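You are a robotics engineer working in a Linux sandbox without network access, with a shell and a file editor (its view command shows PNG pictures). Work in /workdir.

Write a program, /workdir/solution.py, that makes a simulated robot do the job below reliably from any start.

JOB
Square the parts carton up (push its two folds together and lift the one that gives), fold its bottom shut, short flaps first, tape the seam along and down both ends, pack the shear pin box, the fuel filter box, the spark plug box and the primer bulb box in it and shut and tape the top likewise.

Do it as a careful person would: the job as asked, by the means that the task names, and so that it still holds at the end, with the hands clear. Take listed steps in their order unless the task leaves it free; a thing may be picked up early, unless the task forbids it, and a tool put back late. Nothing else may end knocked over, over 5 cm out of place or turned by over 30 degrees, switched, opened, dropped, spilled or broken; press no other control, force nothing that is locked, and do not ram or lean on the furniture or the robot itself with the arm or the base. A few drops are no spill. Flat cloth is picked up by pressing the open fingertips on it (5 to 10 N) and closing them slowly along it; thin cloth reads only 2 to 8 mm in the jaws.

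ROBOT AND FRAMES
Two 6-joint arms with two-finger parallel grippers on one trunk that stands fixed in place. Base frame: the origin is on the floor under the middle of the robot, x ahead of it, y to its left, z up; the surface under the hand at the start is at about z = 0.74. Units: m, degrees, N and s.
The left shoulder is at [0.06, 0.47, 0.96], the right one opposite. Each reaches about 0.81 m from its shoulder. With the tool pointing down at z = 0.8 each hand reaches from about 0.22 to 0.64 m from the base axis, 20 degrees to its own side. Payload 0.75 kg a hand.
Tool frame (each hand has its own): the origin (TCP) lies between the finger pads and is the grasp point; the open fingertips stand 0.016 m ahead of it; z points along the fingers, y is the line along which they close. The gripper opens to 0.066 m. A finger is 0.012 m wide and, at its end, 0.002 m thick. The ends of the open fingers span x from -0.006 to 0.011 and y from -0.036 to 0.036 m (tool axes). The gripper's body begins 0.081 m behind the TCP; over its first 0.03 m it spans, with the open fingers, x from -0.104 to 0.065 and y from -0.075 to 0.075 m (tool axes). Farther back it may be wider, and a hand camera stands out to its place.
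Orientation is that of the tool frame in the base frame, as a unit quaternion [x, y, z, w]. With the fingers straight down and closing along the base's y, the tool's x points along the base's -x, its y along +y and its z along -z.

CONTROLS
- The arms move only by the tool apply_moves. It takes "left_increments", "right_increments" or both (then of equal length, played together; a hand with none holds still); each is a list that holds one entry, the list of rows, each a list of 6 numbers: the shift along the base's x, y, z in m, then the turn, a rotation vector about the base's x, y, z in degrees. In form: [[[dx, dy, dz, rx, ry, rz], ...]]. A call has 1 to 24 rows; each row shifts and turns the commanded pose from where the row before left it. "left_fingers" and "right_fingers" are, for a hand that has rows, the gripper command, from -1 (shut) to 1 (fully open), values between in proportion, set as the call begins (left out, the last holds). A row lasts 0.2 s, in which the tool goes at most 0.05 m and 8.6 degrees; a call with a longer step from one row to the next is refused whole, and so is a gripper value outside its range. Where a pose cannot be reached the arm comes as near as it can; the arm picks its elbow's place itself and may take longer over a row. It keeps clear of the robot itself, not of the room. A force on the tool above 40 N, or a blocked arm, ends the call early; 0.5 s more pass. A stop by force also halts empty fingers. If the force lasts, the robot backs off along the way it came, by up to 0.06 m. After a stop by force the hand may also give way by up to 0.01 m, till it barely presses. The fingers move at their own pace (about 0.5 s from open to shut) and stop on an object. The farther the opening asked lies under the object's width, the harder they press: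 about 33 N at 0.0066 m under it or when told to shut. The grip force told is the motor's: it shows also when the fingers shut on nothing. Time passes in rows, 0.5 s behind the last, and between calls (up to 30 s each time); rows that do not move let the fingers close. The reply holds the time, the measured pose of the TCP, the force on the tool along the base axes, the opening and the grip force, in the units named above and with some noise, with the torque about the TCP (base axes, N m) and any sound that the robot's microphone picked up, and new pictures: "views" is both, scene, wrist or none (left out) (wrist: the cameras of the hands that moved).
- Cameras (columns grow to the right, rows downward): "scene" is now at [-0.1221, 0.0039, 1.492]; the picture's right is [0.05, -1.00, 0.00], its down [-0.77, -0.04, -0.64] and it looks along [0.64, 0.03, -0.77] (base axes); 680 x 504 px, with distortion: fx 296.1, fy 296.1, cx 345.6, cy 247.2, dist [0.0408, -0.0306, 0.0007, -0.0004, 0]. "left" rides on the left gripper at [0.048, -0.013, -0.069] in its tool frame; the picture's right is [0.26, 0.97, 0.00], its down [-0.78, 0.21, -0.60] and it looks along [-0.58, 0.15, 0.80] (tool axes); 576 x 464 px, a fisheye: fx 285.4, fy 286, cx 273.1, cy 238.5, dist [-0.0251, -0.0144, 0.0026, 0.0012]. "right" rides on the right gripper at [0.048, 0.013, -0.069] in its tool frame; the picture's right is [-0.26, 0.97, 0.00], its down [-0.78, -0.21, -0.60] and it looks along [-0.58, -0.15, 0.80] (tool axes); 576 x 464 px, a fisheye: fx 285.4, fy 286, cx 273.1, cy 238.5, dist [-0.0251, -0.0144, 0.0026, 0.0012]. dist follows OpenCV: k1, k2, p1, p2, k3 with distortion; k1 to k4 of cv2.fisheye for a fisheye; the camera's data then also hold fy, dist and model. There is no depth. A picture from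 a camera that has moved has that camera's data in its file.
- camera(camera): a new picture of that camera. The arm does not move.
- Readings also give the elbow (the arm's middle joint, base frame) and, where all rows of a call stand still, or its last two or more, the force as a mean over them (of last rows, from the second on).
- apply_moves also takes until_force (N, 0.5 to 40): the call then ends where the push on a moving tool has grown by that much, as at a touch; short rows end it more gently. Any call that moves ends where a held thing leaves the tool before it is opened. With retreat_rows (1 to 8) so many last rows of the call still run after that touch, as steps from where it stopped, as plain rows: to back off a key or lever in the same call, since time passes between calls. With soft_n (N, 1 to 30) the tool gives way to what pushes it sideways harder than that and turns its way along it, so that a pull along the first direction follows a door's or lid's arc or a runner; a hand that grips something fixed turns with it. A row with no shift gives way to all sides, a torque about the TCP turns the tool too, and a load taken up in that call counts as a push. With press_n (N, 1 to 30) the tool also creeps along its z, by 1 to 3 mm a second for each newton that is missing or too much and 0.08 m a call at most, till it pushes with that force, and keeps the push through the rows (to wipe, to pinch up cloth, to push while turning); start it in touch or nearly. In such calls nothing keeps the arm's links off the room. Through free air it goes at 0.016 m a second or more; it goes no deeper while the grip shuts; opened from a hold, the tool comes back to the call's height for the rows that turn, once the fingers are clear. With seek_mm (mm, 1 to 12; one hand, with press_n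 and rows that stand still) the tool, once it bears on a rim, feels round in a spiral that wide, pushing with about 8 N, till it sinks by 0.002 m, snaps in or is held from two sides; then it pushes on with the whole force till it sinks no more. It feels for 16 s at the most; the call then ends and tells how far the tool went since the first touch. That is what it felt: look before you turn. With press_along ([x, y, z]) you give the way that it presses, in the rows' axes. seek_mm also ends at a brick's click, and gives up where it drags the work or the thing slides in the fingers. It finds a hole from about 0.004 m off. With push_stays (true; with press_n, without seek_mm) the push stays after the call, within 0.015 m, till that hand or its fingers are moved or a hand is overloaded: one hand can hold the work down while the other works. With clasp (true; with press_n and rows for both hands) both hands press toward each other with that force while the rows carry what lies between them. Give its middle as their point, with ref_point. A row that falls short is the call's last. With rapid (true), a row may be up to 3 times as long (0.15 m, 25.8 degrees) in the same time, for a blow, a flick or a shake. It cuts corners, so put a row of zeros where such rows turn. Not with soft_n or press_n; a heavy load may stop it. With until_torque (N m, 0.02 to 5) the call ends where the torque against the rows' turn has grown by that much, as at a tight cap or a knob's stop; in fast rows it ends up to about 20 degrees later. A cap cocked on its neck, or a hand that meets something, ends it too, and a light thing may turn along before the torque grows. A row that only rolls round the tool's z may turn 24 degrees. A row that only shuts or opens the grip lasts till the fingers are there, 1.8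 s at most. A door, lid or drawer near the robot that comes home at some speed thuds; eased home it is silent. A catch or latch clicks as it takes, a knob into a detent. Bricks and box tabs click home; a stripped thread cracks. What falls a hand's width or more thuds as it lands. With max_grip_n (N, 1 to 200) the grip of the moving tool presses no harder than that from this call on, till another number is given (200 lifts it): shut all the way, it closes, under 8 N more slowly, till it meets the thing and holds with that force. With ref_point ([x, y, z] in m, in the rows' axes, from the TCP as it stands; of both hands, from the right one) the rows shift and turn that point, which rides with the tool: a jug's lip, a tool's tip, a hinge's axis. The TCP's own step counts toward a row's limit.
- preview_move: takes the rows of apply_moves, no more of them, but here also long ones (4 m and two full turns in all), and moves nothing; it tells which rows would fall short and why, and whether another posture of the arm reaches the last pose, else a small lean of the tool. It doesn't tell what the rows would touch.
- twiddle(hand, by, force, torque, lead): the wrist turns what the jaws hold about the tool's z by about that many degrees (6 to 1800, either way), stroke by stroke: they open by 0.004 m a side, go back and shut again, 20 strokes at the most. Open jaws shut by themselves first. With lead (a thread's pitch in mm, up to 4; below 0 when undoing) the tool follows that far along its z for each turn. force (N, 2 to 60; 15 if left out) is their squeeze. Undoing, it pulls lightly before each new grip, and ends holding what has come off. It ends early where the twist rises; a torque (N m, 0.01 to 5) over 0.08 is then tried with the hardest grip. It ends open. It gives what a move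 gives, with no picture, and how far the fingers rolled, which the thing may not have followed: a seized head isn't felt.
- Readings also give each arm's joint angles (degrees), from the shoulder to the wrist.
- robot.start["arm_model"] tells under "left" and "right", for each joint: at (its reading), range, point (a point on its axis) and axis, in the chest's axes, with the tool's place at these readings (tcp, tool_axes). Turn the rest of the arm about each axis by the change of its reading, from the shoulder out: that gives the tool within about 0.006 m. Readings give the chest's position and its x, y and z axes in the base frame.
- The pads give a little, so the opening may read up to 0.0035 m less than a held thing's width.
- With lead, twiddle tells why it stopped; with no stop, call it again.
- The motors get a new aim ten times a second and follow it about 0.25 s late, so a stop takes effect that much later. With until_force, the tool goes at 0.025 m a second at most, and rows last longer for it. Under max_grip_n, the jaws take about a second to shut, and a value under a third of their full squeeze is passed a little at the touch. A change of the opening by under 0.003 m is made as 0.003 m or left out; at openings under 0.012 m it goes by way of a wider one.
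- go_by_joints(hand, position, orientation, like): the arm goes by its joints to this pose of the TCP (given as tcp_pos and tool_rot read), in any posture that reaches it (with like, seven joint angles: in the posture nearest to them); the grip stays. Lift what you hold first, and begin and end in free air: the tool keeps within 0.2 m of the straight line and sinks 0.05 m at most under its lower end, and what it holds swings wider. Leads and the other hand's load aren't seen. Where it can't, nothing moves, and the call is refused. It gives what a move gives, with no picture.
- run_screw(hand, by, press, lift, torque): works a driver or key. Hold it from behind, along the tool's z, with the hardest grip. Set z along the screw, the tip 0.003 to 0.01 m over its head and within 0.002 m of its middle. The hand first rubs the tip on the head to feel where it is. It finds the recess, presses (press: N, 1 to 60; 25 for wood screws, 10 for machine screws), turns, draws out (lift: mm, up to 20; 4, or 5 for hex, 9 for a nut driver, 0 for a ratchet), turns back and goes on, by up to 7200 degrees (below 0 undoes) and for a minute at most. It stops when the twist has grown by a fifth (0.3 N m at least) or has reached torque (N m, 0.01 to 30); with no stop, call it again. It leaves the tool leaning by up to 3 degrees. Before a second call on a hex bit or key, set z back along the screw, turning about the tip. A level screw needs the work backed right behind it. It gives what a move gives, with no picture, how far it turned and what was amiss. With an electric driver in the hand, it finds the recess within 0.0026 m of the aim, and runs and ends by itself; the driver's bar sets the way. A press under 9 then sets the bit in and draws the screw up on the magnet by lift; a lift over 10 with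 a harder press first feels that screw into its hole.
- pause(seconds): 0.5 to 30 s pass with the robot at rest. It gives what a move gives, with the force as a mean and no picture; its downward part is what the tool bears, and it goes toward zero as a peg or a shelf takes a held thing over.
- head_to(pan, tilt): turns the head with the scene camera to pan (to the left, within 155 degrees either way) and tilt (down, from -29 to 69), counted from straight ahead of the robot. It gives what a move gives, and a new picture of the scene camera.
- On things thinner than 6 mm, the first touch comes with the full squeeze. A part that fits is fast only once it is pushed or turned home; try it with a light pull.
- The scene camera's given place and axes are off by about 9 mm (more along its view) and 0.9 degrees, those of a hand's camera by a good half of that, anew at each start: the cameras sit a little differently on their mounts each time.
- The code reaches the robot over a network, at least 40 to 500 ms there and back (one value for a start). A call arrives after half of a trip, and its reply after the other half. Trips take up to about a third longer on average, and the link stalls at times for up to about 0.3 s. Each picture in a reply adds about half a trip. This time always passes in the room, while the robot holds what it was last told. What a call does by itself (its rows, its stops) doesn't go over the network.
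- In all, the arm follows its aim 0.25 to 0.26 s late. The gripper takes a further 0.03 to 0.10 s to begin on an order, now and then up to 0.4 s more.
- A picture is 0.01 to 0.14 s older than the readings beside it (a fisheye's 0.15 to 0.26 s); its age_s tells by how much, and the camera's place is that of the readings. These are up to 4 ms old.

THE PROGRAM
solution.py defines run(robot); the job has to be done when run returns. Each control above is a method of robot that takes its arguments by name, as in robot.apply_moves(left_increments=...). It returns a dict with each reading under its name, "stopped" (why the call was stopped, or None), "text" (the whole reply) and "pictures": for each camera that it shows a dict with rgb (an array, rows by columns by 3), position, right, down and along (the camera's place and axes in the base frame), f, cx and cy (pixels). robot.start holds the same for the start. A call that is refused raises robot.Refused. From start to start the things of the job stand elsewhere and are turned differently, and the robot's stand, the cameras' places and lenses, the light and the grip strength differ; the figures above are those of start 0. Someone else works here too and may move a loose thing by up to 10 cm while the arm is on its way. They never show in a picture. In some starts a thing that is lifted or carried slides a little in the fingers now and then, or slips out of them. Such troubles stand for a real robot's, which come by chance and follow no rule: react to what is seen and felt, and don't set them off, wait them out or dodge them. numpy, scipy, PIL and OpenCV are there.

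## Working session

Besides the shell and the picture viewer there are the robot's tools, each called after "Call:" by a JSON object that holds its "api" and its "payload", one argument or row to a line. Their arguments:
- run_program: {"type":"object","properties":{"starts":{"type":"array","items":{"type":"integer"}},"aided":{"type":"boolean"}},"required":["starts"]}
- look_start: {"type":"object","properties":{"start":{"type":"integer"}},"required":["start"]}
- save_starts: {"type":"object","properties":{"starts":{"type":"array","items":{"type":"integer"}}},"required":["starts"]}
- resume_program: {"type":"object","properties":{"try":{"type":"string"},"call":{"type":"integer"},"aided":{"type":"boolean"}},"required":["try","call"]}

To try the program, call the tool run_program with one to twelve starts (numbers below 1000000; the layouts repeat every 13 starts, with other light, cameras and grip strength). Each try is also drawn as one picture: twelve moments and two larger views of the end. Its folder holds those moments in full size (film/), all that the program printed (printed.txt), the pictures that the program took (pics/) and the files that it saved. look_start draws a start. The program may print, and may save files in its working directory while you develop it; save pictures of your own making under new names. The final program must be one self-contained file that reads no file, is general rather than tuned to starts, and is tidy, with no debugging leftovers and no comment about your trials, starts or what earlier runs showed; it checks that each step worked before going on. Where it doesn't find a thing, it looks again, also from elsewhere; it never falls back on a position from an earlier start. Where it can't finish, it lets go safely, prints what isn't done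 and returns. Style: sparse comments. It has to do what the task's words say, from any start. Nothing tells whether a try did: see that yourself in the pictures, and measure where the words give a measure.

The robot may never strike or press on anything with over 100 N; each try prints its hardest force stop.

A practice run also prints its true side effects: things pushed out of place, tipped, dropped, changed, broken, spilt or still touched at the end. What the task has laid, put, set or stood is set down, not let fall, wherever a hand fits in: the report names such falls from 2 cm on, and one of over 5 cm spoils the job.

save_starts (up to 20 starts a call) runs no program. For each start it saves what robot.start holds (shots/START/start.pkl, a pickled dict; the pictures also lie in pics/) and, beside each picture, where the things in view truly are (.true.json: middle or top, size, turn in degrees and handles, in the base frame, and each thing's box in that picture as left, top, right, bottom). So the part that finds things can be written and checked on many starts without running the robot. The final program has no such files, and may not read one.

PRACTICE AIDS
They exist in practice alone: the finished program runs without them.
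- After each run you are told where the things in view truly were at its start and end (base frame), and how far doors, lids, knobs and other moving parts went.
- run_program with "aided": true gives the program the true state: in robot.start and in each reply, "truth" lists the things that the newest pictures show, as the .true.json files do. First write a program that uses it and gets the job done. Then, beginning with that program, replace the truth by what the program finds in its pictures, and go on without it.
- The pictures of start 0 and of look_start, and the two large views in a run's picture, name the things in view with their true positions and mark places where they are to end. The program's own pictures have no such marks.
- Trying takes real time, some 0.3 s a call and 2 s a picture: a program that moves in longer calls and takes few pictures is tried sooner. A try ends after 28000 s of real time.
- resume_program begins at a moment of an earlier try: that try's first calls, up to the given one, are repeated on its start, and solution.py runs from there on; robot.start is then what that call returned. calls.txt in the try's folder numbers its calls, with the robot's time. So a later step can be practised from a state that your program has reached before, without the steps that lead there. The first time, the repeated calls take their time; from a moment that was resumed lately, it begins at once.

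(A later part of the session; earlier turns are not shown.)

```bash
cd /workdir; cat dev/work.py
```

```text
from contextlib import suppress
from see import *

# ---------------------------------------------------------------- room for the arms

TIP, EDGE = vec(0, 0, .016), vec(-.006, 0, .016)
OPEN, HOVER, HOME = {h: 1 for h in HANDS}, .08, vec(29, -20, 111, 0, 79, 0)
PLATFORM = Block(vec(-.1, 0, .7), np.eye(3), vec(.284, .62, .136))
FINGERS = np.array([(0, s * y, z, r) for s in (-1, 1) for y, z, r in
                    ((.034, .011, .005), (.04, -.015, .013), (.044, -.048, .024))])
GRIPPER = np.array([(x, y, -.086, .014) for x in (-.016, .01) for y in (-.06, 0, .06)]
                   + [(.05, 0, -.08, .018), (-.09, 0, -.118, .034), (0, 0, -.14, .04), (0, 0, -.2, .045)])
GRIP = vec(-.058, -.018, 0)
GUN = np.array([(*ROLL + p, .03) for p in ring(.026, 6)] + [(*ROLLER + w * Z, .018) for w in (-.012, .012)]
               + [(*HANDLE + u * X, .016) for u in (-.046, -.02, .006, .032)])


def placed(balls, p, R):
    return np.c_[p + balls[:, :3] @ R.T, balls[:, 3]]


def gaps(block, balls):
    return block.distance(balls[..., :3]) - balls[..., 3]


def short_of(least, value):
    return np.maximum(1 - np.asarray(value) / least, 0)


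def touch(point, R, tip=TIP, force=FREE[:3]):
    """The tool pose that has this spot of the fingers at a point and pushes with a force."""
    return point - R @ tip, R, wrench(force, R @ tip)


def solve(hand, first, *later):
    """Joint angles for a pose; the wrist is bent the other way round only if that suits the later poses far better."""
    def room(q):
        least = margin(q)
        for p, R, *_ in later:
            q = inverse(hand, p, R, q)
            least = min(least, margin(q))
        return least

    q = inverse(hand, *first[:2])
    if q is not None and later and min(room(wrap(other_wrist(q))), 25) > room(q) + 8:
        q = wrap(other_wrist(q))
    if margin(q) < 0:
        raise Failed(f'the {hand} hand does not reach {np.round(first[0], 3)}')
    return q


def opening(width):
    return min(width / .033 - 1, 1)


class Hands(Robot):
    """The arms in the scene, with what they hold."""
    scene = None

    def __init__(self, robot):
        super().__init__(robot)
        self.held, self.put_back = {h: GUN[:0] for h in HANDS}, {}

    def body(self, hand, q):
        p, R, _, at = chain(hand, q[:6])
        forearm = np.c_[at[3] + np.outer((.2, .4, .6, .8), at[2] - at[3]), [.035] * 4]
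        return np.r_[placed(np.r_[FINGERS, self.held[hand], GRIPPER], p, R), forearm]

    def both(self, pose, values, **extra):
        self.follow({h: [pose(h, v) for v in values] for h in HANDS}, **extra)

    def spot(self, hand, tip):
        p, R = self.pose(hand)
        return p + R @ tip

    def clearance(self, tracks):
        """The room between the arms at every stop of the tracks, and then that to each thing."""
        n = len(next(iter(tracks.values())))
        bodies = {h: np.array([self.body(h, q) for q in tracks[h]] if h in tracks else [self.body(h, self.arm[h].q)] * n)
                  for h in HANDS}
        left, right = bodies['left'][:, :, None], bodies['right'][:, None]
        room = [(norm(left[..., :3] - right[..., :3]) - left[..., 3] - right[..., 3]).min((1, 2))]
        return room + [gaps(block, bodies[h]).min(1) for h in tracks for block in [PLATFORM, *self.scene.solids()]]

    def crowding(self, tracks):
        return (short_of(.035, self.clearance(tracks)) ** 2).sum()

    def angles(self, hand, to):
        return solve(hand, to) if isinstance(to, tuple) else to

    def go_home(self, *hands):
        self.travel({h: HOME for h in hands}, hold=0)

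    def route(self, goal):
        """The tracks to these joint angles that keep best clear."""
        now, home = {h: self.arm[h].q for h in goal}, {h: HOME for h in goal}

        def raised(stop):
            return {h: q - vec(0, 14, 0, 0, 0, 0) for h, q in stop.items()}

        def tracks(stops):
            legs = [self.between(a, b) for a, b in zip([now] + stops, stops)]
            return {h: np.concatenate([leg[h] for leg in legs]) for h in goal}

        detours = [[], [raised(goal)], [raised(now), raised(goal)], [raised(now), home, raised(goal)]]
        return min((tracks(stops + [goal]) for stops in detours),
                   key=lambda t: self.crowding(t) + .01 * sum(map(len, t.values())))

    def travel(self, poses, **extra):
        """Through free air to poses or joint angles; an idle hand makes way."""
        goal = {h: self.angles(h, to) for h, to in poses.items()}
        idle = [h for h in HANDS if h not in goal and not self.arm[h].push.any() and not len(self.held[h])]
        if idle and self.clearance(self.route(goal))[0].min() < .05:
            self.play(self.route({h: HOME for h in idle}), hold=0)
        self.play(self.route(goal), **extra)
        for h, q in goal.items():
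            if self.joints(h)[4] * q[4] < -100:
                self.anchor(h, q)

    def viewpoint(self, hand, target, head, dip=50, far=.36):
        R = aim(head, 65 - dip)
        return target - far * aim(head, 90 - dip)[:, 2] - R @ vec(.048, 0, -.069), R

    def watch(self, target, hands=HANDS, dip=50, far=.36):
        """Pictures of a place, each hand looking from its own side."""
        poses = {}
        for h in hands:
            head = heading(target - shoulder(h))
            for lower, back in product(range(dip, 20, -8), (far, far + .08, far + .16)):
                q = inverse(h, *self.viewpoint(h, target, head - 12 * SIDE[h], lower, back))
                if margin(q) > 8 and q[2] > 30:
                    poses[h] = q
                    break
        if not poses:
            return []
        self.travel(poses, fingers={h: 1 for h in poses})
        return self.look(*poses)

    def face(self, target, normal):
        """A picture of a wall, from as nearly in front of it as a hand can get."""
        options = []
        for h, aside, dip, far in product(HANDS, range(-80, 81, 10), range(20, 71, 10), (.18, .24)):
            q = inverse(h, *self.viewpoint(h, target, heading(-normal) + aside, dip, far))
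            if margin(q) > 8 and q[2] > 30:
                room = min(gaps(block, self.body(h, q)).min() for block in [PLATFORM, *self.scene.solids()])
                options.append((min(cosd(aside) * cosd(dip), .75) + .002 * dip + .01 * (h == 'right') - (room < .03), h, q))
        _, h, q = max(options, key=lambda option: option[0])
        self.travel({other: q if other == h else HOME for other in HANDS}, fingers=OPEN)
        return self.look(h)


# ---------------------------------------------------------------- motions

def gun_frame(head, pitch):
    """The gun on edge, pointing along a heading and pitched up from level."""
    return rot(Z, head) @ rot(Y, -pitch) @ frame(Y, X)


# slanting along the handle, the pads hold the gun against twisting
GUN_GRIP = aim(0, 40, 180)


class Motions(Hands):
    """The single steps of the job. Each leaves in the scene what it expects to have done."""

    def expect(self, holds, complaint):
        if not holds:
            raise Failed(complaint)

    def carton_is(self, **changes):
        self.scene.carton = replace(self.scene.carton, **changes)

    def holds_nothing(self, hand):
        self.held[hand], self.arm[hand].load = GUN[:0], Arm.load
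        self.put_back.pop(hand, None)

    def pinch(self, *hands):
        self.play({h: [self.arm[h].q] for h in hands}, fingers={h: -1 for h in hands}, hold=4, max_grip_n=200)
        self.expect(all(.0008 < self.width(h) < .009 for h in hands), 'the fingers missed the flap')

    def let_go(self, *hands, to=.3):
        self.play({h: [self.arm[h].q] for h in hands}, fingers={h: to for h in hands}, hold=4, max_grip_n=200)

    def grasp(self, box, R):
        return touch(box.c + (box.half[2] - .012) * Z, R)[:2]

    def box_below(self, h, name):
        return self.scene.boxes[name]

    def take_box(self, h, name, box, R):
        """Returns the box as it lies in the tool's frame."""
        self.scene.boxes[name] = box
        p = self.grasp(box, R)[0]
        self.travel({h: (p + HOVER * Z, R)}, fingers={h: 1}, hold=0)
        self.scene.handled = name
        self.move(h, p + .035 * Z)
        seen = self.box_below(h, name)
        self.expect(seen.near(box, .015, 15), f'the {name} has been moved')
        p, R = self.grasp(seen, seen.R @ box.R.T @ R)
        self.move(h, p + .025 * Z, R, grip=opening(2 * seen.half[1] + .02))
        self.settle(h)
        self.move(h, p, step=.008)
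        self.settle(h)
        self.move(h, grip=-1, max_grip_n=12, hold=10)
        self.expect(abs(self.width(h) - 2 * seen.half[1]) < .008, f'the fingers missed the {name}')
        p, R = self.pose(h)
        inhand = Block((seen.c - p) @ R * (1, 0, 1), R.T @ seen.R, seen.half)
        self.held[h] = np.c_[inhand.c + (inhand.corners() - inhand.c) * .7, [.006] * 8]
        self.shift(h, .06 * Z, hold=0)
        return inhand

    def holding(self, inhand, box):
        """The tool pose that brings a held box to this place."""
        R = box.R @ inhand.R.T
        return box.c - R @ inhand.c, R

    def put_box(self, h, name, inhand, box, above):
        p, R = self.holding(inhand, box)
        self.move(h, p + above * Z, R)
        self.settle(h)
        self.move(h, p + .002 * Z, step=.01)
        self.let_go(h, to=opening(self.width(h) + .009))
        self.holds_nothing(h)
        self.move(h, p + above * Z, hold=0)
        self.scene.boxes[name], self.scene.handled = box, None

    def slide(self, hands, x, y, yaw):
        """Drag the flat carton under the fingertips; it takes two hands to turn it."""
        flat = self.scene.carton
        twist, way = wrap(yaw - flat.yaw), vec(x - flat.x, y - flat.y, 0)
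        across = rot(Z, 90 - twist / 2)[:, 0]
        radius = min(vec(.14, .09) / (np.abs(across @ rot(Z, flat.yaw))[:2] + 1e-6)) * (len(hands) - 1)

        def pose(h, t, up=0, force=0):
            point = vec(flat.x, flat.y, flat.table + .011 + up) + t * way + rot(Z, t * twist) @ across * radius * SIDE[h]
            drag = unit(way + np.cross(Z, across) * np.radians(twist) * radius * SIDE[h]) * (0 < t < 1)
            return touch(point, aim(heading(point - shoulder(h)), 25, 150), EDGE, force * (.45 * drag - Z))

        self.travel({h: pose(h, 0, .06) for h in hands}, fingers={h: -1 for h in hands}, hold=0)
        self.follow({h: [pose(h, 0, .01)] for h in hands})
        self.settle(*hands)
        self.follow({h: [pose(h, t, 0, 7) for t in np.linspace(0, 1, 12)] for h in hands}, step=.012)
        self.follow({h: [pose(h, 1), pose(h, 1, .06)] for h in hands}, hold=0)
        self.carton_is(x=x, y=y, yaw=yaw)

    def square(self, rise=.002, end=104):
        """Push the two folds together and lift the one that gives, with the left hand as a stop."""
        tube = self.scene.carton
        c, e, fold = vec(tube.x, tube.y, 0), tube.R[:, 0], .1 + .07 * cosd(tube.alpha)
        hinge = c + (.2 - fold) * e
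        tilt = {'left': 45, 'right': 30}
        level = {h: tube.table + .012 * sind(tilt[h]) for h in HANDS}

        def beside(h, gap, up, force=0, lean=0):
            point = c - SIDE[h] * (fold + gap) * e + (level[h] + up) * Z
            return touch(point, aim(heading(SIDE[h] * e), tilt[h] + lean), EDGE, -force * Z)

        def arc(angle, radius=.128):
            point = hinge + (tube.table + .004) * Z + radius * (cosd(angle) * e + sind(angle) * Z)
            return touch(point, aim(heading(-e), tilt['right']), EDGE)

        self.travel({h: beside(h, .022, .07) for h in HANDS}, fingers=OPEN, hold=0)
        self.both(lambda h, up: beside(h, .022, up), [.008])
        self.settle(*HANDS)
        self.both(lambda h, force: beside(h, .022, -.002, force), [0, 5], step=.005, hold=3)
        level = {h: self.spot(h, EDGE)[2] for h in HANDS}
        felt = np.mean([level[h] - .012 * sind(tilt[h]) for h in HANDS])
        self.scene.z = np.clip(felt, tube.table - .004, tube.table + .005)
        self.both(lambda h, up: beside(h, .014, up), [.006, rise])
        self.settle(*HANDS, within=.0008)
        self.both(lambda h, gap: beside(h, gap, rise), [.004, -.011 if tube.alpha < 8 else 0], step=.005)
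        angles = np.r_[max(tube.alpha - 15, 5):end:5, end]
        self.follow({'right': [arc(a) for a in angles[angles < 60]]}, step=.005, hold=0)
        self.move('left', *beside('left', -.005, rise + .003, 0, 9), hold=0)
        self.follow({'right': [arc(a) for a in angles[angles >= 60]]}, step=.005, hold=15)
        for alpha in (end, 45):
            x, y = (hinge + (.07 * cosd(alpha) - .1) * e)[:2]
            self.carton_is(table=self.scene.z, x=x, y=y, alpha=alpha)
        self.follow({'right': [arc(a) for a in (92, 80, 68, 56, 44)] + [arc(36, .15), arc(36, .19), arc(48, .24)]},
                    step=.01, hold=0)
        self.follow({'left': [beside('left', .015, .012, 0, 9), beside('left', .04, .1)]}, hold=0)

    def stand(self, x, y, bend=40, slant=25):
        """Take the tube by the near flap of its upper wall and stand it on its far end."""
        tube, h = self.scene.carton, 'right'
        e, n = tube.R[:, 0], tube.R[:, 2]
        root = .048 * n + (.002 + .07 * sind(tube.alpha)) * Z + .07 * cosd(tube.alpha) * e

        def pose(t, up=0):
            Q, flap = rot(-e, 90 * t), rot(-e, 90 * t + bend * (1 - t))
            centre = vec(tube.x + t * (x - tube.x), tube.y + t * (y - tube.y),
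                         tube.table + up + .119 * sind(90 * t) + (tube.c[2] - tube.table) * cosd(90 * t))
            z = -flap @ (n * cosd(slant) + e * sind(slant))
            return centre + Q @ root + .047 * flap @ n, frame(z, np.cross(z, flap @ Z))

        p, R = pose(0, -.024)
        self.travel({h: (p + .04 * n + .08 * Z, R)}, fingers={h: 1}, hold=0)
        self.move(h, p + .04 * n)
        self.settle(h)
        self.move(h, p, step=.01)
        self.move(h, *pose(0), grip=-1, step=.005)
        self.pinch(h)
        self.follow({h: [pose(t, .003 + .024 * t * t) for t in np.linspace(.1, 1, 10)]}, step=.012, spin=4, hold=4)
        self.move(h, *pose(1), step=.004)
        self.let_go(h)
        self.shift(h, .06 * Z, hold=0)
        self.carton_is(stance='standing', x=x, y=y, alpha=tube.alpha - 6)

    def shear(self, x, y, yaw):
        """Work the corner creases by the two long flaps till the tube stays square."""
        start = self.scene.carton

        def pose(h, t, alpha, up=0):
            a, m, _ = rot(Z, start.yaw + t * wrap(yaw - start.yaw)).T
            centre = start.top + t * vec(x - start.x, y - start.y, 0) + (FLAP - .012 + up) * Z
            wall = .07 * (cosd(alpha) * a + sind(alpha) * m) + .002 * m
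            return centre + SIDE[h] * (wall - .045 * a), aim(heading(SIDE[h] * a), 40)

        self.travel({h: pose(h, 0, start.alpha, .06) for h in HANDS}, fingers={h: .5 for h in HANDS}, hold=0)
        self.both(lambda h, alpha: pose(h, 0, alpha), [start.alpha])
        self.settle(*HANDS)
        self.pinch(*HANDS)
        self.both(lambda h, alpha: pose(h, 1, alpha), [65, 80, 95, 110, 120, 130, 143], step=.01, hold=3)
        self.both(lambda h, alpha: pose(h, 1, alpha), [125, 110, 100, 90], step=.01)
        self.let_go(*HANDS)
        self.both(lambda h, up: pose(h, 1, 90, up), [.06], hold=0)
        self.carton_is(x=x, y=y, yaw=yaw, alpha=90)

    def fold_short(self, depth=.04, gap=.0185):
        """Each hand folds a short flap in with one finger and nips it toward its wall, so that it springs back level."""
        carton = self.scene.carton
        a, m, _ = carton.R.T
        out = {h: -SIDE[h] * a for h in HANDS}
        if abs(a[1]) > .7:
            R = {h: aim(heading(-out[h]), 15, 90 * SIDE[h]) for h in HANDS}
            aside, come = 0, {h: .06 * Z + .01 * out[h] for h in HANDS}
        else:
            R = {h: rot(np.cross(Z, out[h]), t) @ aim(heading(-SIDE[h] * m), 34) for h, t in zip(HANDS, (12, -5))}
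            aside, come = .02, {h: .03 * Z + .12 * SIDE[h] * m + .01 * out[h] for h in HANDS}
        hinge = {h: carton.top - .004 * Z + .1 * out[h] - SIDE[h] * aside * m for h in HANDS}
        inner = {h: -np.sign(R[h][:, 1] @ out[h]) * Y for h in HANDS}

        def pose(h, angle, off=0, by=0):
            along, face = cosd(angle) * Z - sind(angle) * out[h], cosd(angle) * out[h] + sind(angle) * Z
            return touch(hinge[h] + .044 * along + (.004 + off) * face + by, R[h], TIP + .033 * inner[h],
                         -face * np.clip(angle / 45, 0, 2))

        def astride(h):
            return touch(hinge[h] - depth * Z + (.003 - gap) * out[h], R[h], TIP + gap / 2 * inner[h])

        self.travel({h: pose(h, 0, .014, come[h]) for h in HANDS}, fingers=OPEN, hold=0)
        self.both(lambda h, off: pose(h, 0, off), [.022, .014])
        self.settle(*HANDS)
        self.follow({h: [pose(h, t) for t in range(0, 121, 15)] + [astride(h)] for h in HANDS}, step=.008)
        self.settle(*HANDS, within=.002)
        with suppress(Stopped):  # a nip that barely touches counts as a lost hold
            self.let_go(*HANDS, to=opening(gap))
        self.play({h: [self.arm[h].q] for h in HANDS}, hold=22)  # the crease takes its set slowly
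        self.let_go(*HANDS, to=1)
        self.both(pose, [120, 105, 90, 70], step=.008, hold=0)
        self.both(lambda h, up: pose(h, 70, 0, come[h] + up * Z), [.04], hold=0)
        self.carton_is(short=90)

    def turn_by_flap(self, x, y, yaw):
        """Lift the standing carton by a long flap and set it down elsewhere."""
        start, h = self.scene.carton, 'right'
        first, last = wrap(vec(start.yaw, yaw) + 135, 180) - 135

        def pose(t, up):
            a, m, _ = rot(Z, first + t * (last - first)).T
            centre = start.top + t * vec(x - start.x, y - start.y, 0)
            return centre + .072 * m + (FLAP - .014 + up) * Z, aim(heading(-a), 40)

        self.travel({'left': HOME, h: pose(0, .06)}, fingers={h: .5}, hold=0)
        self.move(h, *pose(0, 0))
        self.settle(h)
        self.pinch(h)
        self.follow({h: [pose(t, .012) for t in np.linspace(0, 1, 13)]}, hold=0)
        self.move(h, *pose(1, 0), step=.006)
        self.let_go(h)
        self.move(h, *pose(1, .06), hold=0)
        self.carton_is(x=x, y=y, yaw=yaw)

    def on_lid(self, aside, force=0, up=0, back=.04):
        """The left hand with a fingertip on the lid near each end of the seam."""
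        carton = self.scene.carton
        a, m, _ = carton.R.T
        return touch(carton.top - back * a + aside * m + (.006 + up) * Z, aim(heading(-m), 55), TIP, -force * Z)

    def fold_long(self):
        """Fold both long flaps down; the left hand stays and holds them."""
        carton = self.scene.carton
        a, m, _ = carton.R.T
        R = {'left': aim(heading(-m), 55), 'right': aim(heading(m), 45)}

        def pose(h, angle, radius=.04, off=0, force=0):
            out = SIDE[h] * m
            along, face = cosd(angle) * Z - sind(angle) * out, cosd(angle) * out + sind(angle) * Z
            return touch(carton.top + .072 * out + radius * along + (.003 + off) * face, R[h], TIP, -force * face)

        self.travel({h: pose(h, 0, .09, .11) for h in HANDS}, fingers=OPEN, hold=0)
        self.both(lambda h, radius: pose(h, 0, radius, .08), [.022])
        self.settle(*HANDS)
        self.follow({h: [pose(h, 0, .03, .025)] + [pose(h, t, force=min(t / 5, 4.5)) for t in range(0, 76, 15)] for h in HANDS},
                    step=.007)
        self.expect(all((self.spot(h, TIP) - carton.top) @ m * SIDE[h] < .046 for h in HANDS), 'a long flap jams')
        self.follow({h: [pose(h, 90, .04, .004, 9)] for h in HANDS}, step=.006)
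        self.carton_is(left=90, right=90)
        self.follow({'left': [self.on_lid(.03, 0, .01, 0), self.on_lid(.02, 0, .012)]}, step=.008)
        self.settle('left', within=.002)
        self.follow({'left': [self.on_lid(-.014, 0, .011), self.on_lid(-.014, 12)]}, step=.006)
        self.follow({'right': [pose('right', 90, .04, .03), pose('right', 0, .1, .1)]}, hold=0)

    def gun_pose(self, roller, G, force=FREE[:3]):
        return touch(roller, G @ GUN_GRIP, (ROLLER - GRIP) @ GUN_GRIP, force)

    def gun_on_its_nose(self, gun, t, up):
        """The gun with its roller end on the table, from lying (0) to hanging (1) under the hand."""
        G = turn(t * turn_of(gun_frame(150, -105) @ gun.R.T)) @ gun.R
        roller = gun.c + gun.R @ GRIP + G @ (ROLLER - GRIP)
        nose = .0125 * norm(G[2, :2]) + .029 * abs(G[2, 2])
        return self.gun_pose(vec(*roller[:2], self.scene.z + nose + up), G)

    def holds_gun(self, grip=GRIP, R=GUN_GRIP, weight=4):
        self.held['right'] = placed(GUN, -grip @ R, R.T)
        self.arm['right'].load = weight, (.022 * X - grip) @ R

    def gun_is_there(self):
        return True

    def grip_gun(self, p, R):
        h = 'right'
        self.travel({h: (p + HOVER * Z, R)}, fingers={h: 1}, hold=0)
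        self.scene.handled = 'tape gun'
        self.move(h, p + .035 * Z)
        self.expect(self.gun_is_there(), 'the tape gun has been moved')
        self.settle(h)
        self.move(h, p, step=.01)
        self.move(h, grip=-1, hold=4, max_grip_n=200)
        self.expect(.016 < self.width(h) < .032, 'the fingers missed the tape gun')

    def release_gun(self, gun):
        h = 'right'
        self.let_go(h, to=1)
        self.holds_nothing(h)
        self.shift(h, .07 * Z, hold=0)
        self.scene.gun, self.scene.handled = gun, None

    def drag_gun(self, to, R):
        """Slide the gun over the table by the end of its handle."""
        gun, grip = self.scene.gun, HANDLE - .044 * X
        self.grip_gun(gun.c + gun.R @ grip, gun.R @ R)
        self.holds_gun(grip, R, 0)
        self.move('right', to.c + to.R @ grip, to.R @ R, step=.012, spin=3)
        self.settle('right', within=.004)
        self.release_gun(to)

    def take_gun(self):
        gun, h = self.scene.gun, 'right'
        self.grip_gun(*self.gun_on_its_nose(gun, 0, 0)[:2])
        self.holds_gun(weight=2)
        self.follow({h: [self.gun_on_its_nose(gun, t, .002) for t in np.linspace(0, 1, 16)]}, hold=0)
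        self.holds_gun()
        self.move(h, *self.gun_on_its_nose(gun, 1, .1), hold=0)

    def lay_gun(self, gun):
        h = 'right'
        self.travel({h: self.gun_on_its_nose(gun, 1, .1)}, hold=0)
        self.move(h, *self.gun_on_its_nose(gun, 1, .014))
        self.holds_gun(weight=2)
        self.follow({h: [self.gun_on_its_nose(gun, t, .008 * min(4 * t, 1)) for t in np.linspace(1, 0, 16)]}, hold=0)
        self.arm[h].load = Arm.load
        self.move(h, *self.gun_on_its_nose(gun, 0, 0))
        self.release_gun(gun)

    def tape(self, low=-150, start=-.046, depth=-.063):
        """Roll the tape up the far wall, along the seam and down the near wall, feeling for each face, and cut it."""
        carton, h, r = self.scene.carton, 'right', .0125
        a, top, end = carton.R[:, 0], carton.top + .002 * Z, LONG + r
        felt = np.zeros(2)

        def pose(s, z, pitch, along=0, up=0):
            return self.gun_pose(top + (s + felt[0]) * a + (z + felt[1]) * Z, gun_frame(heading(-a), pitch), along * a + up * Z)

        def roll(*stops):
            self.follow({h: [pose(*stop) for stop in stops]}, step=.006, spin=3)
            roller = self.spot(h, (ROLLER - GRIP) @ GUN_GRIP) - top
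            return vec(roller @ a, roller[2])

        self.heard = []
        self.move('left', *self.on_lid(-.012, 15))
        self.travel({h: pose(end + .02, .02, -100)}, hold=0)
        self.move(h, *pose(end + .014, start, -100))
        self.settle(h)
        felt[0] = roll((end, start, -100, 0, 0), (end, start, -100, -5.5, 0))[0] - end
        roll((end, start, -100, -5.5, 1), (end, .018, -100, -5.5, 2), (end - .005, .035, -100, -3, 1))
        felt[1] = roll((.086, .035, -100, -2, 0), (.086, r + .006, -100, -2, 0), (.086, r + .004, -100, -2, -5))[1] - r
        felt[1] = roll((.086, r, -100, -2, -7), (.05, r, -90, -2, -7))[1] - r
        roll((.05, r, -90, 0, -7))
        self.expect(self.has_heard('rip'), 'the tape does not take')
        self.follow({'left': [self.on_lid(-.012), self.on_lid(-.012, 0, .008), self.on_lid(.048, 0, .008),
                              self.on_lid(.048), self.on_lid(.048, 18)]}, step=.008)
        felt[1] = roll((-.04, r, -88, -2, -7), (-.075, r, -92, -2, -7))[1] - r
        roll((-.075, r, -105, 0, -4), (-.09, r, -120, 0, -4), (-LONG, r, -132, -1, -5), (-end, r - .002, -142, -2, -3),
             (-end - .008, 0, low, 0, -1), (-end - .006, -.008, low, 0, -1))
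        for _ in range(5):
            before, felt[0] = felt[0], roll((-end, -.008, low, 5.5, 0))[0] + end
            if abs(felt[0] - before) < .002:
                break
        roll((-end, -.035, low, 5.5, -1))
        roll((-end, depth, low, 5.5, -1))
        roll((-end, depth, -140, 5, 0), (-end, depth, -128, 5, 0), (-end, depth, -120, 5, 0))
        roll((-end, depth, -125, 0, 0), (-end - .025, depth, -125, 0, 0), (-end - .025, .04, -115, 0, 0))

    def leave_lid(self):
        self.follow({'left': [self.on_lid(.048, 0, .01), self.on_lid(.14, 0, .1)]}, hold=0)

    def clasp(self, x, y, yaw, flip=False):
        """Carry the carton between the fingertips of both hands, or turn it over on the way."""
        start, half = self.scene.carton, WIDE

        def pose(h, t, force=0, up=0, gap=0, lean=0):
            Q, angle = rot(Z, start.yaw + t * wrap(yaw - start.yaw)), 180 * t * flip
            T, out = Q @ rot(Y, -angle), SIDE[h] * Q[:, 1]
            height = .104 * sind(angle) + max(.118 * cosd(angle), -.05 * cosd(angle)) if flip else start.c[2] - start.table + .005
            centre = vec(start.x + t * (x - start.x), start.y + t * (y - start.y), start.table + height + up)
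            R = T @ aim(-90 * SIDE[h], 90 + 14 * t, 180) if flip else T @ aim(-90 * SIDE[h], 80)
            return touch(centre + .01 * T[:, 2] + (half + gap) * out, rot(np.cross(out, Z), lean) @ R, EDGE, -force * out)

        self.travel({h: solve(h, pose(h, 0, 0, .12, .085, 35), *(pose(h, t / 6) for t in range(7))) for h in HANDS},
                    fingers=OPEN, hold=0)
        self.follow({h: [pose(h, 0, 0, .01, .08, 30), pose(h, 0, 0, 0, .012)] for h in HANDS})
        self.settle(*HANDS)
        self.both(lambda h, force: pose(h, 0, force), [0, 11], step=.006)
        half = norm(self.spot('left', EDGE) - self.spot('right', EDGE)) / 2
        self.expect(abs(half - WIDE) < .015, 'the hands missed the carton')
        self.both(lambda h, t: pose(h, t, 11, .018 if flip else .012), np.linspace(0, 1, 33 if flip else 4),
                  step=.02 if flip else .01, hold=0)
        self.both(lambda h, t: pose(h, t, 11, 0, 0, 6 * flip), [1], step=.005)
        self.follow({h: [pose(h, 1, 0, 0, .003, 6 * flip), pose(h, 1, 0, .01, .08, 30), pose(h, 1, 0, .14, .085, 35)]
                     for h in HANDS}, step=.015, hold=0)
        self.carton_is(x=x, y=y, yaw=yaw)
        if flip:
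            self.carton_is(stance='sitting', short=0, left=0, right=0)

    def splay(self, end=105):
        """Bend the long flaps outward, out of the hands' way."""
        carton = self.scene.carton
        m = carton.R[:, 1]

        def pose(h, angle, radius=.05, off=0):
            out = SIDE[h] * m
            along, face = cosd(angle) * Z + sind(angle) * out, sind(angle) * Z - cosd(angle) * out
            R = aim(heading(-out), 10, 90)
            return touch(carton.top + .072 * out + radius * along + (.003 + off) * face, R,
                         TIP - .034 * np.sign(R[:, 1] @ out) * Y)

        self.travel({h: pose(h, 0, .11, .015) for h in HANDS}, fingers=OPEN, hold=0)
        self.both(lambda h, off: pose(h, 0, .05, off), [.012])
        self.settle(*HANDS)
        self.both(pose, [*range(0, 91, 15), end], step=.008, hold=3)
        self.both(pose, [90, 70, 55], step=.008, hold=0)
        self.both(lambda h, off: pose(h, 55, .09, off), [.07], hold=0)
        self.carton_is(left=-50, right=-50)
```

```bash
cd /workdir; cat dev/see.py
```

```text
from dataclasses import dataclass, replace
from itertools import product
from scipy.optimize import minimize
from core import *

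# ---------------------------------------------------------------- shapes

BOXES = {'shear pin box': ('green', (.066, .044, .024)), 'fuel filter box': ('yellow', (.075, .040, .036)),
         'spark plug box': ('blue', (.090, .026, .026)), 'primer bulb box': ('red', (.052, .036, .032))}
LONG, WIDE, HIGH, FLAP = .104, .074, .048, .07
TABLE_HALF = vec(.38, .69, .3)
RANGES = {'alpha': (0, 135), 'short': (-20, 100), 'left': (-100, 92), 'right': (-100, 92)}
CORNERS = np.array(list(product((-1, 1), repeat=3)), float)


@dataclass
class Block:
    c: np.ndarray
    R: np.ndarray
    half: np.ndarray

    @property
    def yaw(self):
        return heading(self.R[:, 0])

    def corners(self):
        return self.c + CORNERS * self.half @ self.R.T

    def turned(self, angle):
        return replace(self, R=rot(Z, angle) @ self.R)

    def quarters(self):
        """The same block, with its first axis pointing to each of its four sides."""
        return [Block(self.c, rot(Z, 90 * k) @ self.R, self.half[[k % 2, 1 - k % 2, 2]]) for k in range(4)]

    def near(self, other, within, angle):
        return norm(self.c - other.c) < within and abs(wrap(self.yaw - other.yaw)) < angle

    def distance(self, points):
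        d = np.abs((points - self.c) @ self.R) - self.half
        return norm(np.maximum(d, 0)) + np.minimum(d.max(-1), 0)


@dataclass
class Carton:
    """The tube of four walls: lying on a long wall, standing on its flaps, or sitting on its shut bottom."""
    stance: str
    table: float
    x: float
    y: float
    yaw: float
    alpha: float = 90
    short: float = 0
    left: float = 0
    right: float = 0

    @property
    def c(self):
        rise = {'lying': .004 + .07 * sind(self.alpha), 'standing': .119, 'sitting': .05}[self.stance]
        return vec(self.x, self.y, self.table + rise)

    @property
    def R(self):
        """Along the long walls, across them, and along the tube toward the end that is worked on."""
        return rot(Z, self.yaw) @ rot(X, 90 * (self.stance == 'lying'))

    @property
    def top(self):
        return self.c + HIGH * Z

    def panels(self):
        b = vec(cosd(self.alpha), sind(self.alpha), 0)
        across, below = vec(b[1], -b[0], 0), 90 * (self.stance == 'sitting')
        out = []
        for mid, half, inward, hinge, angle in ((LONG * X, WIDE * b, -across, HIGH - .004, self.short),
                                                (-LONG * X, WIDE * b, across, HIGH - .004, self.short),
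                                                (WIDE * b, LONG * X, -Y, HIGH, self.left),
                                                (-WIDE * b, LONG * X, Y, HIGH, self.right)):
            ends = np.array([half, -half])
            out.append(mid + np.r_[ends + hinge * Z, ends[::-1] - hinge * Z])
            for s, bend in ((1, angle), (-1, below)):
                root = mid + .95 * ends + s * hinge * Z
                out.append(np.r_[root, root[::-1] + FLAP * (s * cosd(bend) * Z + sind(bend) * inward)])
        return self.c + np.array(out) @ self.R.T

    def bounds(self):
        local = self.panels().reshape(-1, 3) @ self.R
        return Block(self.R @ (local.max(0) + local.min(0)) / 2, self.R, np.ptp(local, axis=0) / 2)


def flat_carton(x, y, yaw, z):
    return [Block(vec(x, y, z + .004), rot(Z, yaw), vec(.171, .117, .004)).corners()]


def lying_gun(x, y, yaw, z):
    return [vec(x, y, z + .029) + part @ rot(Z, yaw).T for part in GUN_PARTS]


def ring(r, n=14):
    return r * np.array([[cosd(a), sind(a), 0] for a in np.arange(n) * 360 / n])


ROLL, ROLLER, HANDLE = vec(.037, .0105, 0), vec(.141, -.05, 0), vec(-.0936, -.018, 0)
GUN_PARTS = [ROLL + np.r_[ring(.052) - .024 * Z, ring(.052) + .024 * Z], HANDLE + CORNERS * (.06, .0115, .013)]


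# ---------------------------------------------------------------- vision

# direction in the plane of log(red / green) and log(green / blue), its spread, and the least saturation
HUES = {'card': (57, 15, .18), 'tape': (59, 12, .68), 'green': (143, 25, .3), 'yellow': (79, 11, .65),
        'blue': (228, 28, .22), 'red': (12, 17, .5), 'gun': (34, 38, .5)}


def colours(rgb, table):
    """Hue, saturation and brightness, measured against the table's colour."""
    level = np.log((rgb.astype(np.float32) + 8) / (np.float32(table) + 8))
    u, v = level[..., 0] - level[..., 1], level[..., 1] - level[..., 2]
    return np.degrees(np.arctan2(v, u)), np.hypot(u, v), np.exp(level.max(-1))


def evidence(rgb, table, kind):
    """From -1 to 1: whether each pixel has this kind of colour. Dark and glaring pixels tell nothing."""
    hue, strength, light = colours(rgb, table)
    if kind == 'table':
        return np.clip(np.minimum((.1 - strength) / .03, (.2 - np.abs(np.log(light))) / .05), -1, 1)
    centre, spread, least = HUES[kind]
    w = np.clip(np.minimum((spread - np.abs(wrap(hue - centre))) / 4, (strength / least - 1) / .3), -1, 1)
    telling = strength < 1.5 * least if kind == 'card' else (light < 1.4) | (strength > least)
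    return w * np.where(w > 0, light > .42, (light > .62) & telling)


class Sight:
    """A picture straightened around a point, with each pixel's evidence for one kind of colour."""
    SIZE = 280

    def __init__(self, view, centre, radius, kind, scene):
        self.p, self.R = view.p, frame(centre - view.p, view.R[:, 0])
        self.k = self.SIZE / 2 / min(radius / norm(centre - view.p), 1.3)
        g = (np.arange(self.SIZE) - self.SIZE / 2) / self.k
        rays = np.dstack([*np.meshgrid(g, g), np.ones((self.SIZE,) * 2)]) @ self.R.T
        rgb, clear = scene.sample(view, self.p + rays)
        self.w = (evidence(rgb, scene.colour[view.hand], kind) * clear).astype(np.float32)
        if kind in ('card', 'gun'):
            self.w *= scene.backs(self.p, rays, kind) | (self.w < 0)

    def mask(self, solids):
        mask = np.zeros(self.w.shape, np.uint8)
        for corners in solids:
            c = (corners - self.p) @ self.R
            u = (c[:, :2] / np.maximum(c[:, 2:], .02) * self.k + self.SIZE / 2) * 16
            cv2.fillConvexPoly(mask, cv2.convexHull(u.astype(np.int32)), 1, cv2.LINE_8, 4)
        return mask

    def score(self, solids):
        mask = self.mask(solids)
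        return cv2.mean(self.w, mask)[0] * cv2.countNonZero(mask)


def fit(sights, shape, guesses, scale, start=None):
    """Parameters for which the outlines of shape(*parameters) best cover the evidence."""
    def cost(t):
        solids = shape(*t * scale)
        return -sum(s.score(solids) for s in sights)

    def descend(t, size, rounds):
        simplex = t + size * np.r_[np.zeros((1, len(t))), np.eye(len(t))]
        return minimize(cost, t, method='Nelder-Mead',
                        options=dict(initial_simplex=simplex, xatol=.02, fatol=2, maxfev=rounds * len(t))).x

    scale = np.array(scale, float)
    best = min((descend(np.array(g) / scale, 1, 25) for g in guesses), key=cost)
    for size in (-1, .4, -.2):
        best = descend(best, size, 50)
    return best * scale


def agreement(sights, solids):
    """Share of the evidence in and just round the outlines that they explain, and how much of them is seen."""
    hit = miss = seen = area = 0
    for s in sights:
        mask = s.mask(solids) > 0
        rim = (cv2.dilate(mask.astype(np.uint8), np.ones((25, 25))) > 0) & ~mask
        hit += np.maximum(s.w[mask], 0).sum()
        miss += np.maximum(-s.w[mask], 0).sum() + np.maximum(s.w[rim], 0).sum()
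        seen = max(seen, np.abs(s.w[mask]).sum() / (mask.sum() + 1))
    return hit / (hit + miss + 1), seen


class Scene:
    """What the hand cameras have found on the table."""
    carton = gun = handled = None
    CELL = .004
    GRID = np.dstack([*np.meshgrid(np.arange(.1, 1.2, CELL), np.arange(-1, 1, CELL), indexing='ij')])

    def __init__(self, views, points):
        self.z, self.boxes = .745, {}
        self.clear = {h: cv2.erode(clear_pixels([v for v in views if v.hand == h]).astype(np.uint8), np.ones((7, 7)))
                      for h in HANDS}
        self.find_leaflet(points)
        self.find_table(views)

    def solids(self):
        return [self.table, self.leaflet, self.carton.bounds(), *self.loose()]

    def loose(self, but=None):
        """The gun and the boxes, without the one that is being handled."""
        things = [(name, box) for name, box in self.boxes.items()]
        if self.gun:
            things += [('tape gun', Block(self.gun.c + self.gun.R @ c, self.gun.R, half))
                       for c, half in ((HANDLE, vec(.062, .013, .016)), (.07 * X, vec(.085, .063, .029)))]
        return [block for name, block in things if name not in (self.handled, but)]

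    def sample(self, view, points):
        u = view.project(points).astype(np.float32)
        return cv2.remap(view.rgb, u, None, cv2.INTER_LINEAR), cv2.remap(self.clear[view.hand], u, None, cv2.INTER_NEAREST)

    def level(self, height):
        return np.dstack([self.GRID, np.full(self.GRID.shape[:2], self.z + height)])

    def plan(self, views, kind, height):
        """Mean evidence for a colour on a level over the table, as a map."""
        total = count = 0
        points = self.level(height)
        for v in views:
            rgb, clear = self.sample(v, points)
            w = evidence(rgb, self.colour[v.hand], kind) * clear
            total, count = total + w, count + np.abs(w)
        return total / (count + .3)

    def blobs(self, mask, width):
        """Centre, size and heading of the patches that are this wide, largest first."""
        n = int(width / self.CELL) | 1
        mask = cv2.morphologyEx(mask.astype(np.uint8), cv2.MORPH_OPEN, cv2.getStructuringElement(cv2.MORPH_ELLIPSE, (n, n)))
        found = []
        for outline in sorted(cv2.findContours(mask, cv2.RETR_EXTERNAL, cv2.CHAIN_APPROX_SIMPLE)[0],
                              key=cv2.contourArea, reverse=True):
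            c, size, angle = cv2.minAreaRect(self.GRID[outline[:, 0, 1], outline[:, 0, 0]].astype(np.float32))
            found.append((vec(*c), vec(max(size), min(size)), angle + 90 * (size[0] < size[1])))
        return found

    def inland(self, points):
        """How far inside the table's edge."""
        return (self.table.half - np.abs((points - self.table.c) @ self.table.R))[..., :2].min(-1)

    def off_flat(self, points):
        """How far beside the carton; under zero is on it while it lies flat."""
        if self.carton.alpha:
            return np.maximum(self.carton.bounds().distance(points), 0)
        return Block(self.carton.c, rot(Z, self.carton.yaw), vec(.171, .117, 1)).distance(points)

    def resting(self, x, y, yaw, half):
        return Block(vec(x, y, self.z + half[2] + .008 * (self.off_flat(vec(x, y, self.z)) < 0)), rot(Z, yaw), half)

    def behind_leaflet(self, eye, rays):
        sheet = self.leaflet
        far = (sheet.c - eye) @ sheet.R[:, 0] / (rays @ sheet.R[:, 0] + 1e-12)
        return (far > 0) & (sheet.distance(eye + rays * far[..., None]) < .012)

    def backs(self, eye, rays, kind):
        """Which rays have the bare table behind them, not something of a like colour."""
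        def on_level(height):
            return eye + rays * ((self.z + height - eye[2]) / np.minimum(rays[..., 2:], -1e-3))

        plain = (self.inland(on_level(0)) > .008) & ~self.behind_leaflet(eye, rays)
        if self.gun and kind != 'gun':
            plain &= norm(on_level(.025) - self.gun.c - self.gun.R @ vec(.06, 0, 0)) > .105
        return plain

    def sights(self, views, centre, radius, kind, most=6):
        sights = [Sight(v, centre, radius, kind, self) for v in views
                  if unit(centre - v.p) @ v.R[:, 2] > .45]
        return sorted(sights, key=lambda s: -np.abs(s.w[70:210, 70:210]).mean() * s.R[2, 2] ** 2 / (.2 + norm(centre - s.p)))[:most]

    def find_table(self, views):
        points, sheet = self.level(0)[::3, ::3], self.leaflet
        near = (sheet.distance(points) < .25) & ((points - sheet.c) @ sheet.R[:, 0] < 0)
        self.colour = {}
        for h in HANDS:
            seen = [self.sample(v, points) for v in views if v.hand == h]
            rgb = np.concatenate([rgb[(clear > 0) & near] for rgb, clear in seen])
            rgb = rgb[rgb.max(1) < 1.4 * rgb.min(1)]
            colour = max(rgb[::len(rgb) // 60], key=lambda c: evidence(rgb[::4], c, 'table').sum())
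            for _ in range(3):
                colour = np.median(rgb[evidence(rgb, colour, 'table') > 0], 0)
            self.colour[h] = colour
        cells, w = self.GRID[::2, ::2].reshape(-1, 2), self.plan(views, 'table', 0)[::2, ::2].ravel() + .2

        def cost(t):
            inside = TABLE_HALF[:2] - np.abs((cells - t[:2]) @ rot(Z, t[2] * 100)[:2, :2])
            return -w @ np.clip(inside.min(1) / .016 + .5, 0, 1)

        t = min((minimize(cost, np.r_[sheet.c[:2], (sheet.yaw + k) / 100], method='Powell',
                          options=dict(xtol=1e-3, direc=.03 * np.eye(3))) for k in (-15, 15)), key=lambda r: r.fun).x
        self.table = Block(vec(*t[:2], self.z - TABLE_HALF[2]), rot(Z, t[2] * 100), TABLE_HALF)

    def find_leaflet(self, points):
        """The printed sheet that leans back by 30 degrees behind the work."""
        p = points[(norm(points[:, :2]) < 1.2) & (np.abs(points[:, 2] - self.z - .14) < .12)]

        def on_sheet(yaw):
            R = rot(Z, yaw) @ rot(Y, 30)
            local = (p - self.z * Z) @ R
            for axis, width in ((0, .012), (1, .42)):
                within = np.abs(local[:, axis] - local[:, axis, None] - width / 2) <= width / 2
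                local = local[within[within.sum(1).argmax()]]
            return local, R

        local, R = max(map(on_sheet, range(-120, 120)), key=lambda found: len(found[0]))
        if len(local) < 30:
            raise Failed('the leaflet is not found')
        depth = np.median(local[:, 0])
        centre = vec(depth, (local[:, 1].min() + local[:, 1].max()) / 2, .153 + depth * np.tan(np.radians(30)))
        self.leaflet = Block(self.z * Z + R @ centre, R, vec(.003, .213, .153))

    def open_table(self):
        points = self.level(0)
        local = (points - self.leaflet.c) @ self.leaflet.R
        return (self.inland(points) > -.02) & ((local[..., 0] < -.005) | (np.abs(local[..., 1]) > .23))

    def find_flat(self, views):
        """The flat carton, its yaw pointing to the fold that lifts, and the table's height under it."""
        for c, size, yaw in self.blobs((self.plan(views, 'card', .01) > 0) & self.open_table(), .08):
            sights = self.sights(views, vec(*c, self.z), .28, 'card', 8)
            x, y, yaw, z = fit(sights, flat_carton, [(*c, yaw, self.z)], (.01, .01, 3, .005))
            share, seen = agreement(sights, flat_carton(x, y, yaw, z))
            if share < .85 or seen < .4:
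                continue
            e, n, _ = rot(Z, yaw).T
            across = np.r_[-.11:-.055:.004, .055:.11:.004]
            points = vec(x, y, z + .008) + np.r_[-.06:.0601:.001][:, None, None] * e + across[:, None] * n
            shades = [rgb.mean((1, 2)) for rgb, clear in (self.sample(v, points) for v in views) if clear.all()]
            shade = sum(s / np.median(s) for s in shades)
            slot_ahead = shade[80:100].min() < shade[20:40].min()
            return Carton('lying', z, x, y, wrap(yaw + 180 * slot_ahead), alpha=0)

    def fit_carton(self, views, guess, *free):
        """The carton near a guess, with some angles left free, and how well it explains the pictures."""
        names = ('x', 'y', 'yaw') + free

        def carton(*values):
            return replace(guess, **{k: np.clip(v, *RANGES.get(k, (-999, 999))) for k, v in zip(names, values)})

        def shape(*values):
            if guess.alpha == 0 and not free:
                return flat_carton(*values, self.z)
            return carton(*values).panels()

        sights = self.sights(views, guess.c, .3, 'card')
        values = fit(sights, shape, [[getattr(guess, k) for k in names]], (.012, .012, 6) + (12,) * len(free))
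        share, seen = agreement(sights, shape(*values))
        return carton(*values), share * (seen > .3)

    def fit_gun(self, sights, guess):
        x, y, yaw = fit(sights, lambda *t: lying_gun(*t, self.z), [guess], (.01, .01, 4))
        share, seen = agreement(sights, lying_gun(x, y, yaw, self.z))
        if share > .7 and seen > .3:
            return Block(vec(x, y, self.z + .029), rot(Z, yaw), vec(.154, .063, .029))

    def find_gun(self, views):
        def about_roll(x, y, yaw):
            return (*(vec(x, y, 0) - rot(Z, yaw) @ ROLL)[:2], yaw)

        for c, _, _ in self.blobs((self.plan(views, 'gun', .04) > 0) & self.open_table(), .06):
            sights = self.sights(views, vec(*c, self.z + .03), .24, 'gun')
            c = fit(sights, lambda x, y: lying_gun(*about_roll(x, y, 0), self.z)[:1], [c], (.02, .02))
            gun = self.fit_gun(sights, max((about_roll(*c, yaw) for yaw in range(-180, 180, 5)),
                                           key=lambda g: sum(s.score(lying_gun(*g, self.z)) for s in sights)))
            if gun:
                return gun

    def find_box(self, name, views):
        kind, size = BOXES[name]
        mask = cv2.morphologyEx((self.plan(views, kind, .022) > 0).astype(np.uint8), cv2.MORPH_CLOSE, np.ones((3, 3))) & self.open_table()
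        if self.gun:
            mask &= np.minimum(norm(self.level(.029) - self.gun.c - self.gun.R @ ROLL) - .055,
                               Block(self.gun.c + self.gun.R @ HANDLE, self.gun.R, vec(.07, .022, 1)).distance(self.level(0))) > 0
        found = []
        for c, extent, yaw in self.blobs(mask, .012)[:3]:
            sights = self.sights(views, vec(*c, self.z + .015), .085, kind, 4)
            for order in ((0, 1, 2), (0, 2, 1)):
                half = np.array(size)[list(order)] / 2
                box = self.resting(*fit(sights, lambda *t: [self.resting(*t, half).corners()],
                                        [(*c, yaw + k) for k in (0, 60, 120)], (.006, .006, 15)), half)
                share, seen = agreement(sights, [box.corners()])
                found.append((share * (seen > .3) - .08 * (order[1] == 2), box))
        share, box = max(found, key=lambda f: f[0], default=(0, None))
        return box if share > .6 else None

    def tape_on(self, views, start, along, normal, length):
        """For every 2 mm of a line on the carton, whether it is more orange than the card to its sides."""
        across = np.array([-.047, 0, .047])[:, None] + np.r_[-.006:.007:.002]
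        points = start + np.arange(0, length, .002)[:, None, None] * along + across.reshape(-1, 1) * np.cross(along, normal)
        found = np.zeros(len(points), bool)
        for view in views:
            if unit(view.p - start) @ normal > .1:
                rgb, clear = self.sample(view, points)
                orange = np.where(clear, np.log(cv2.blur(rgb, (1, 3)) + 8.) @ (2, -1, -1), np.nan)
                left, middle, right = orange.reshape(-1, *across.shape).mean(2).T
                found |= middle - np.fmax(left, right) > .07
        return found

    def is_packed(self, name, views, box):
        """Whether a good part of a box's top shows within the carton's walls."""
        height = box.c[2] + box.half[2] - self.z
        inside = Block(self.carton.c, self.carton.R, vec(LONG, WIDE, 1)).distance(self.level(height)) < 0
        area = (self.plan(views, BOXES[name][0], height)[inside] > 0).sum() * self.CELL ** 2
        return area > box.half[0] * box.half[1]

    def find_held(self, name, view, box):
        """A box between the fingers, which may have slid or swung about the line on which they close."""
        along, across, down = view.tool[1].T

        def block(x, z, swing):
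            return Block(box.c + x * along + z * down, rot(across, swing) @ box.R, box.half)

        sights = [Sight(view, box.c, .075, BOXES[name][0], self)]
        found = block(*fit(sights, lambda *t: [block(*t).corners()], [(0, 0, 0)], (.005, .004, 6)))
        return found if agreement(sights, [found.corners()])[0] > .6 else None
```

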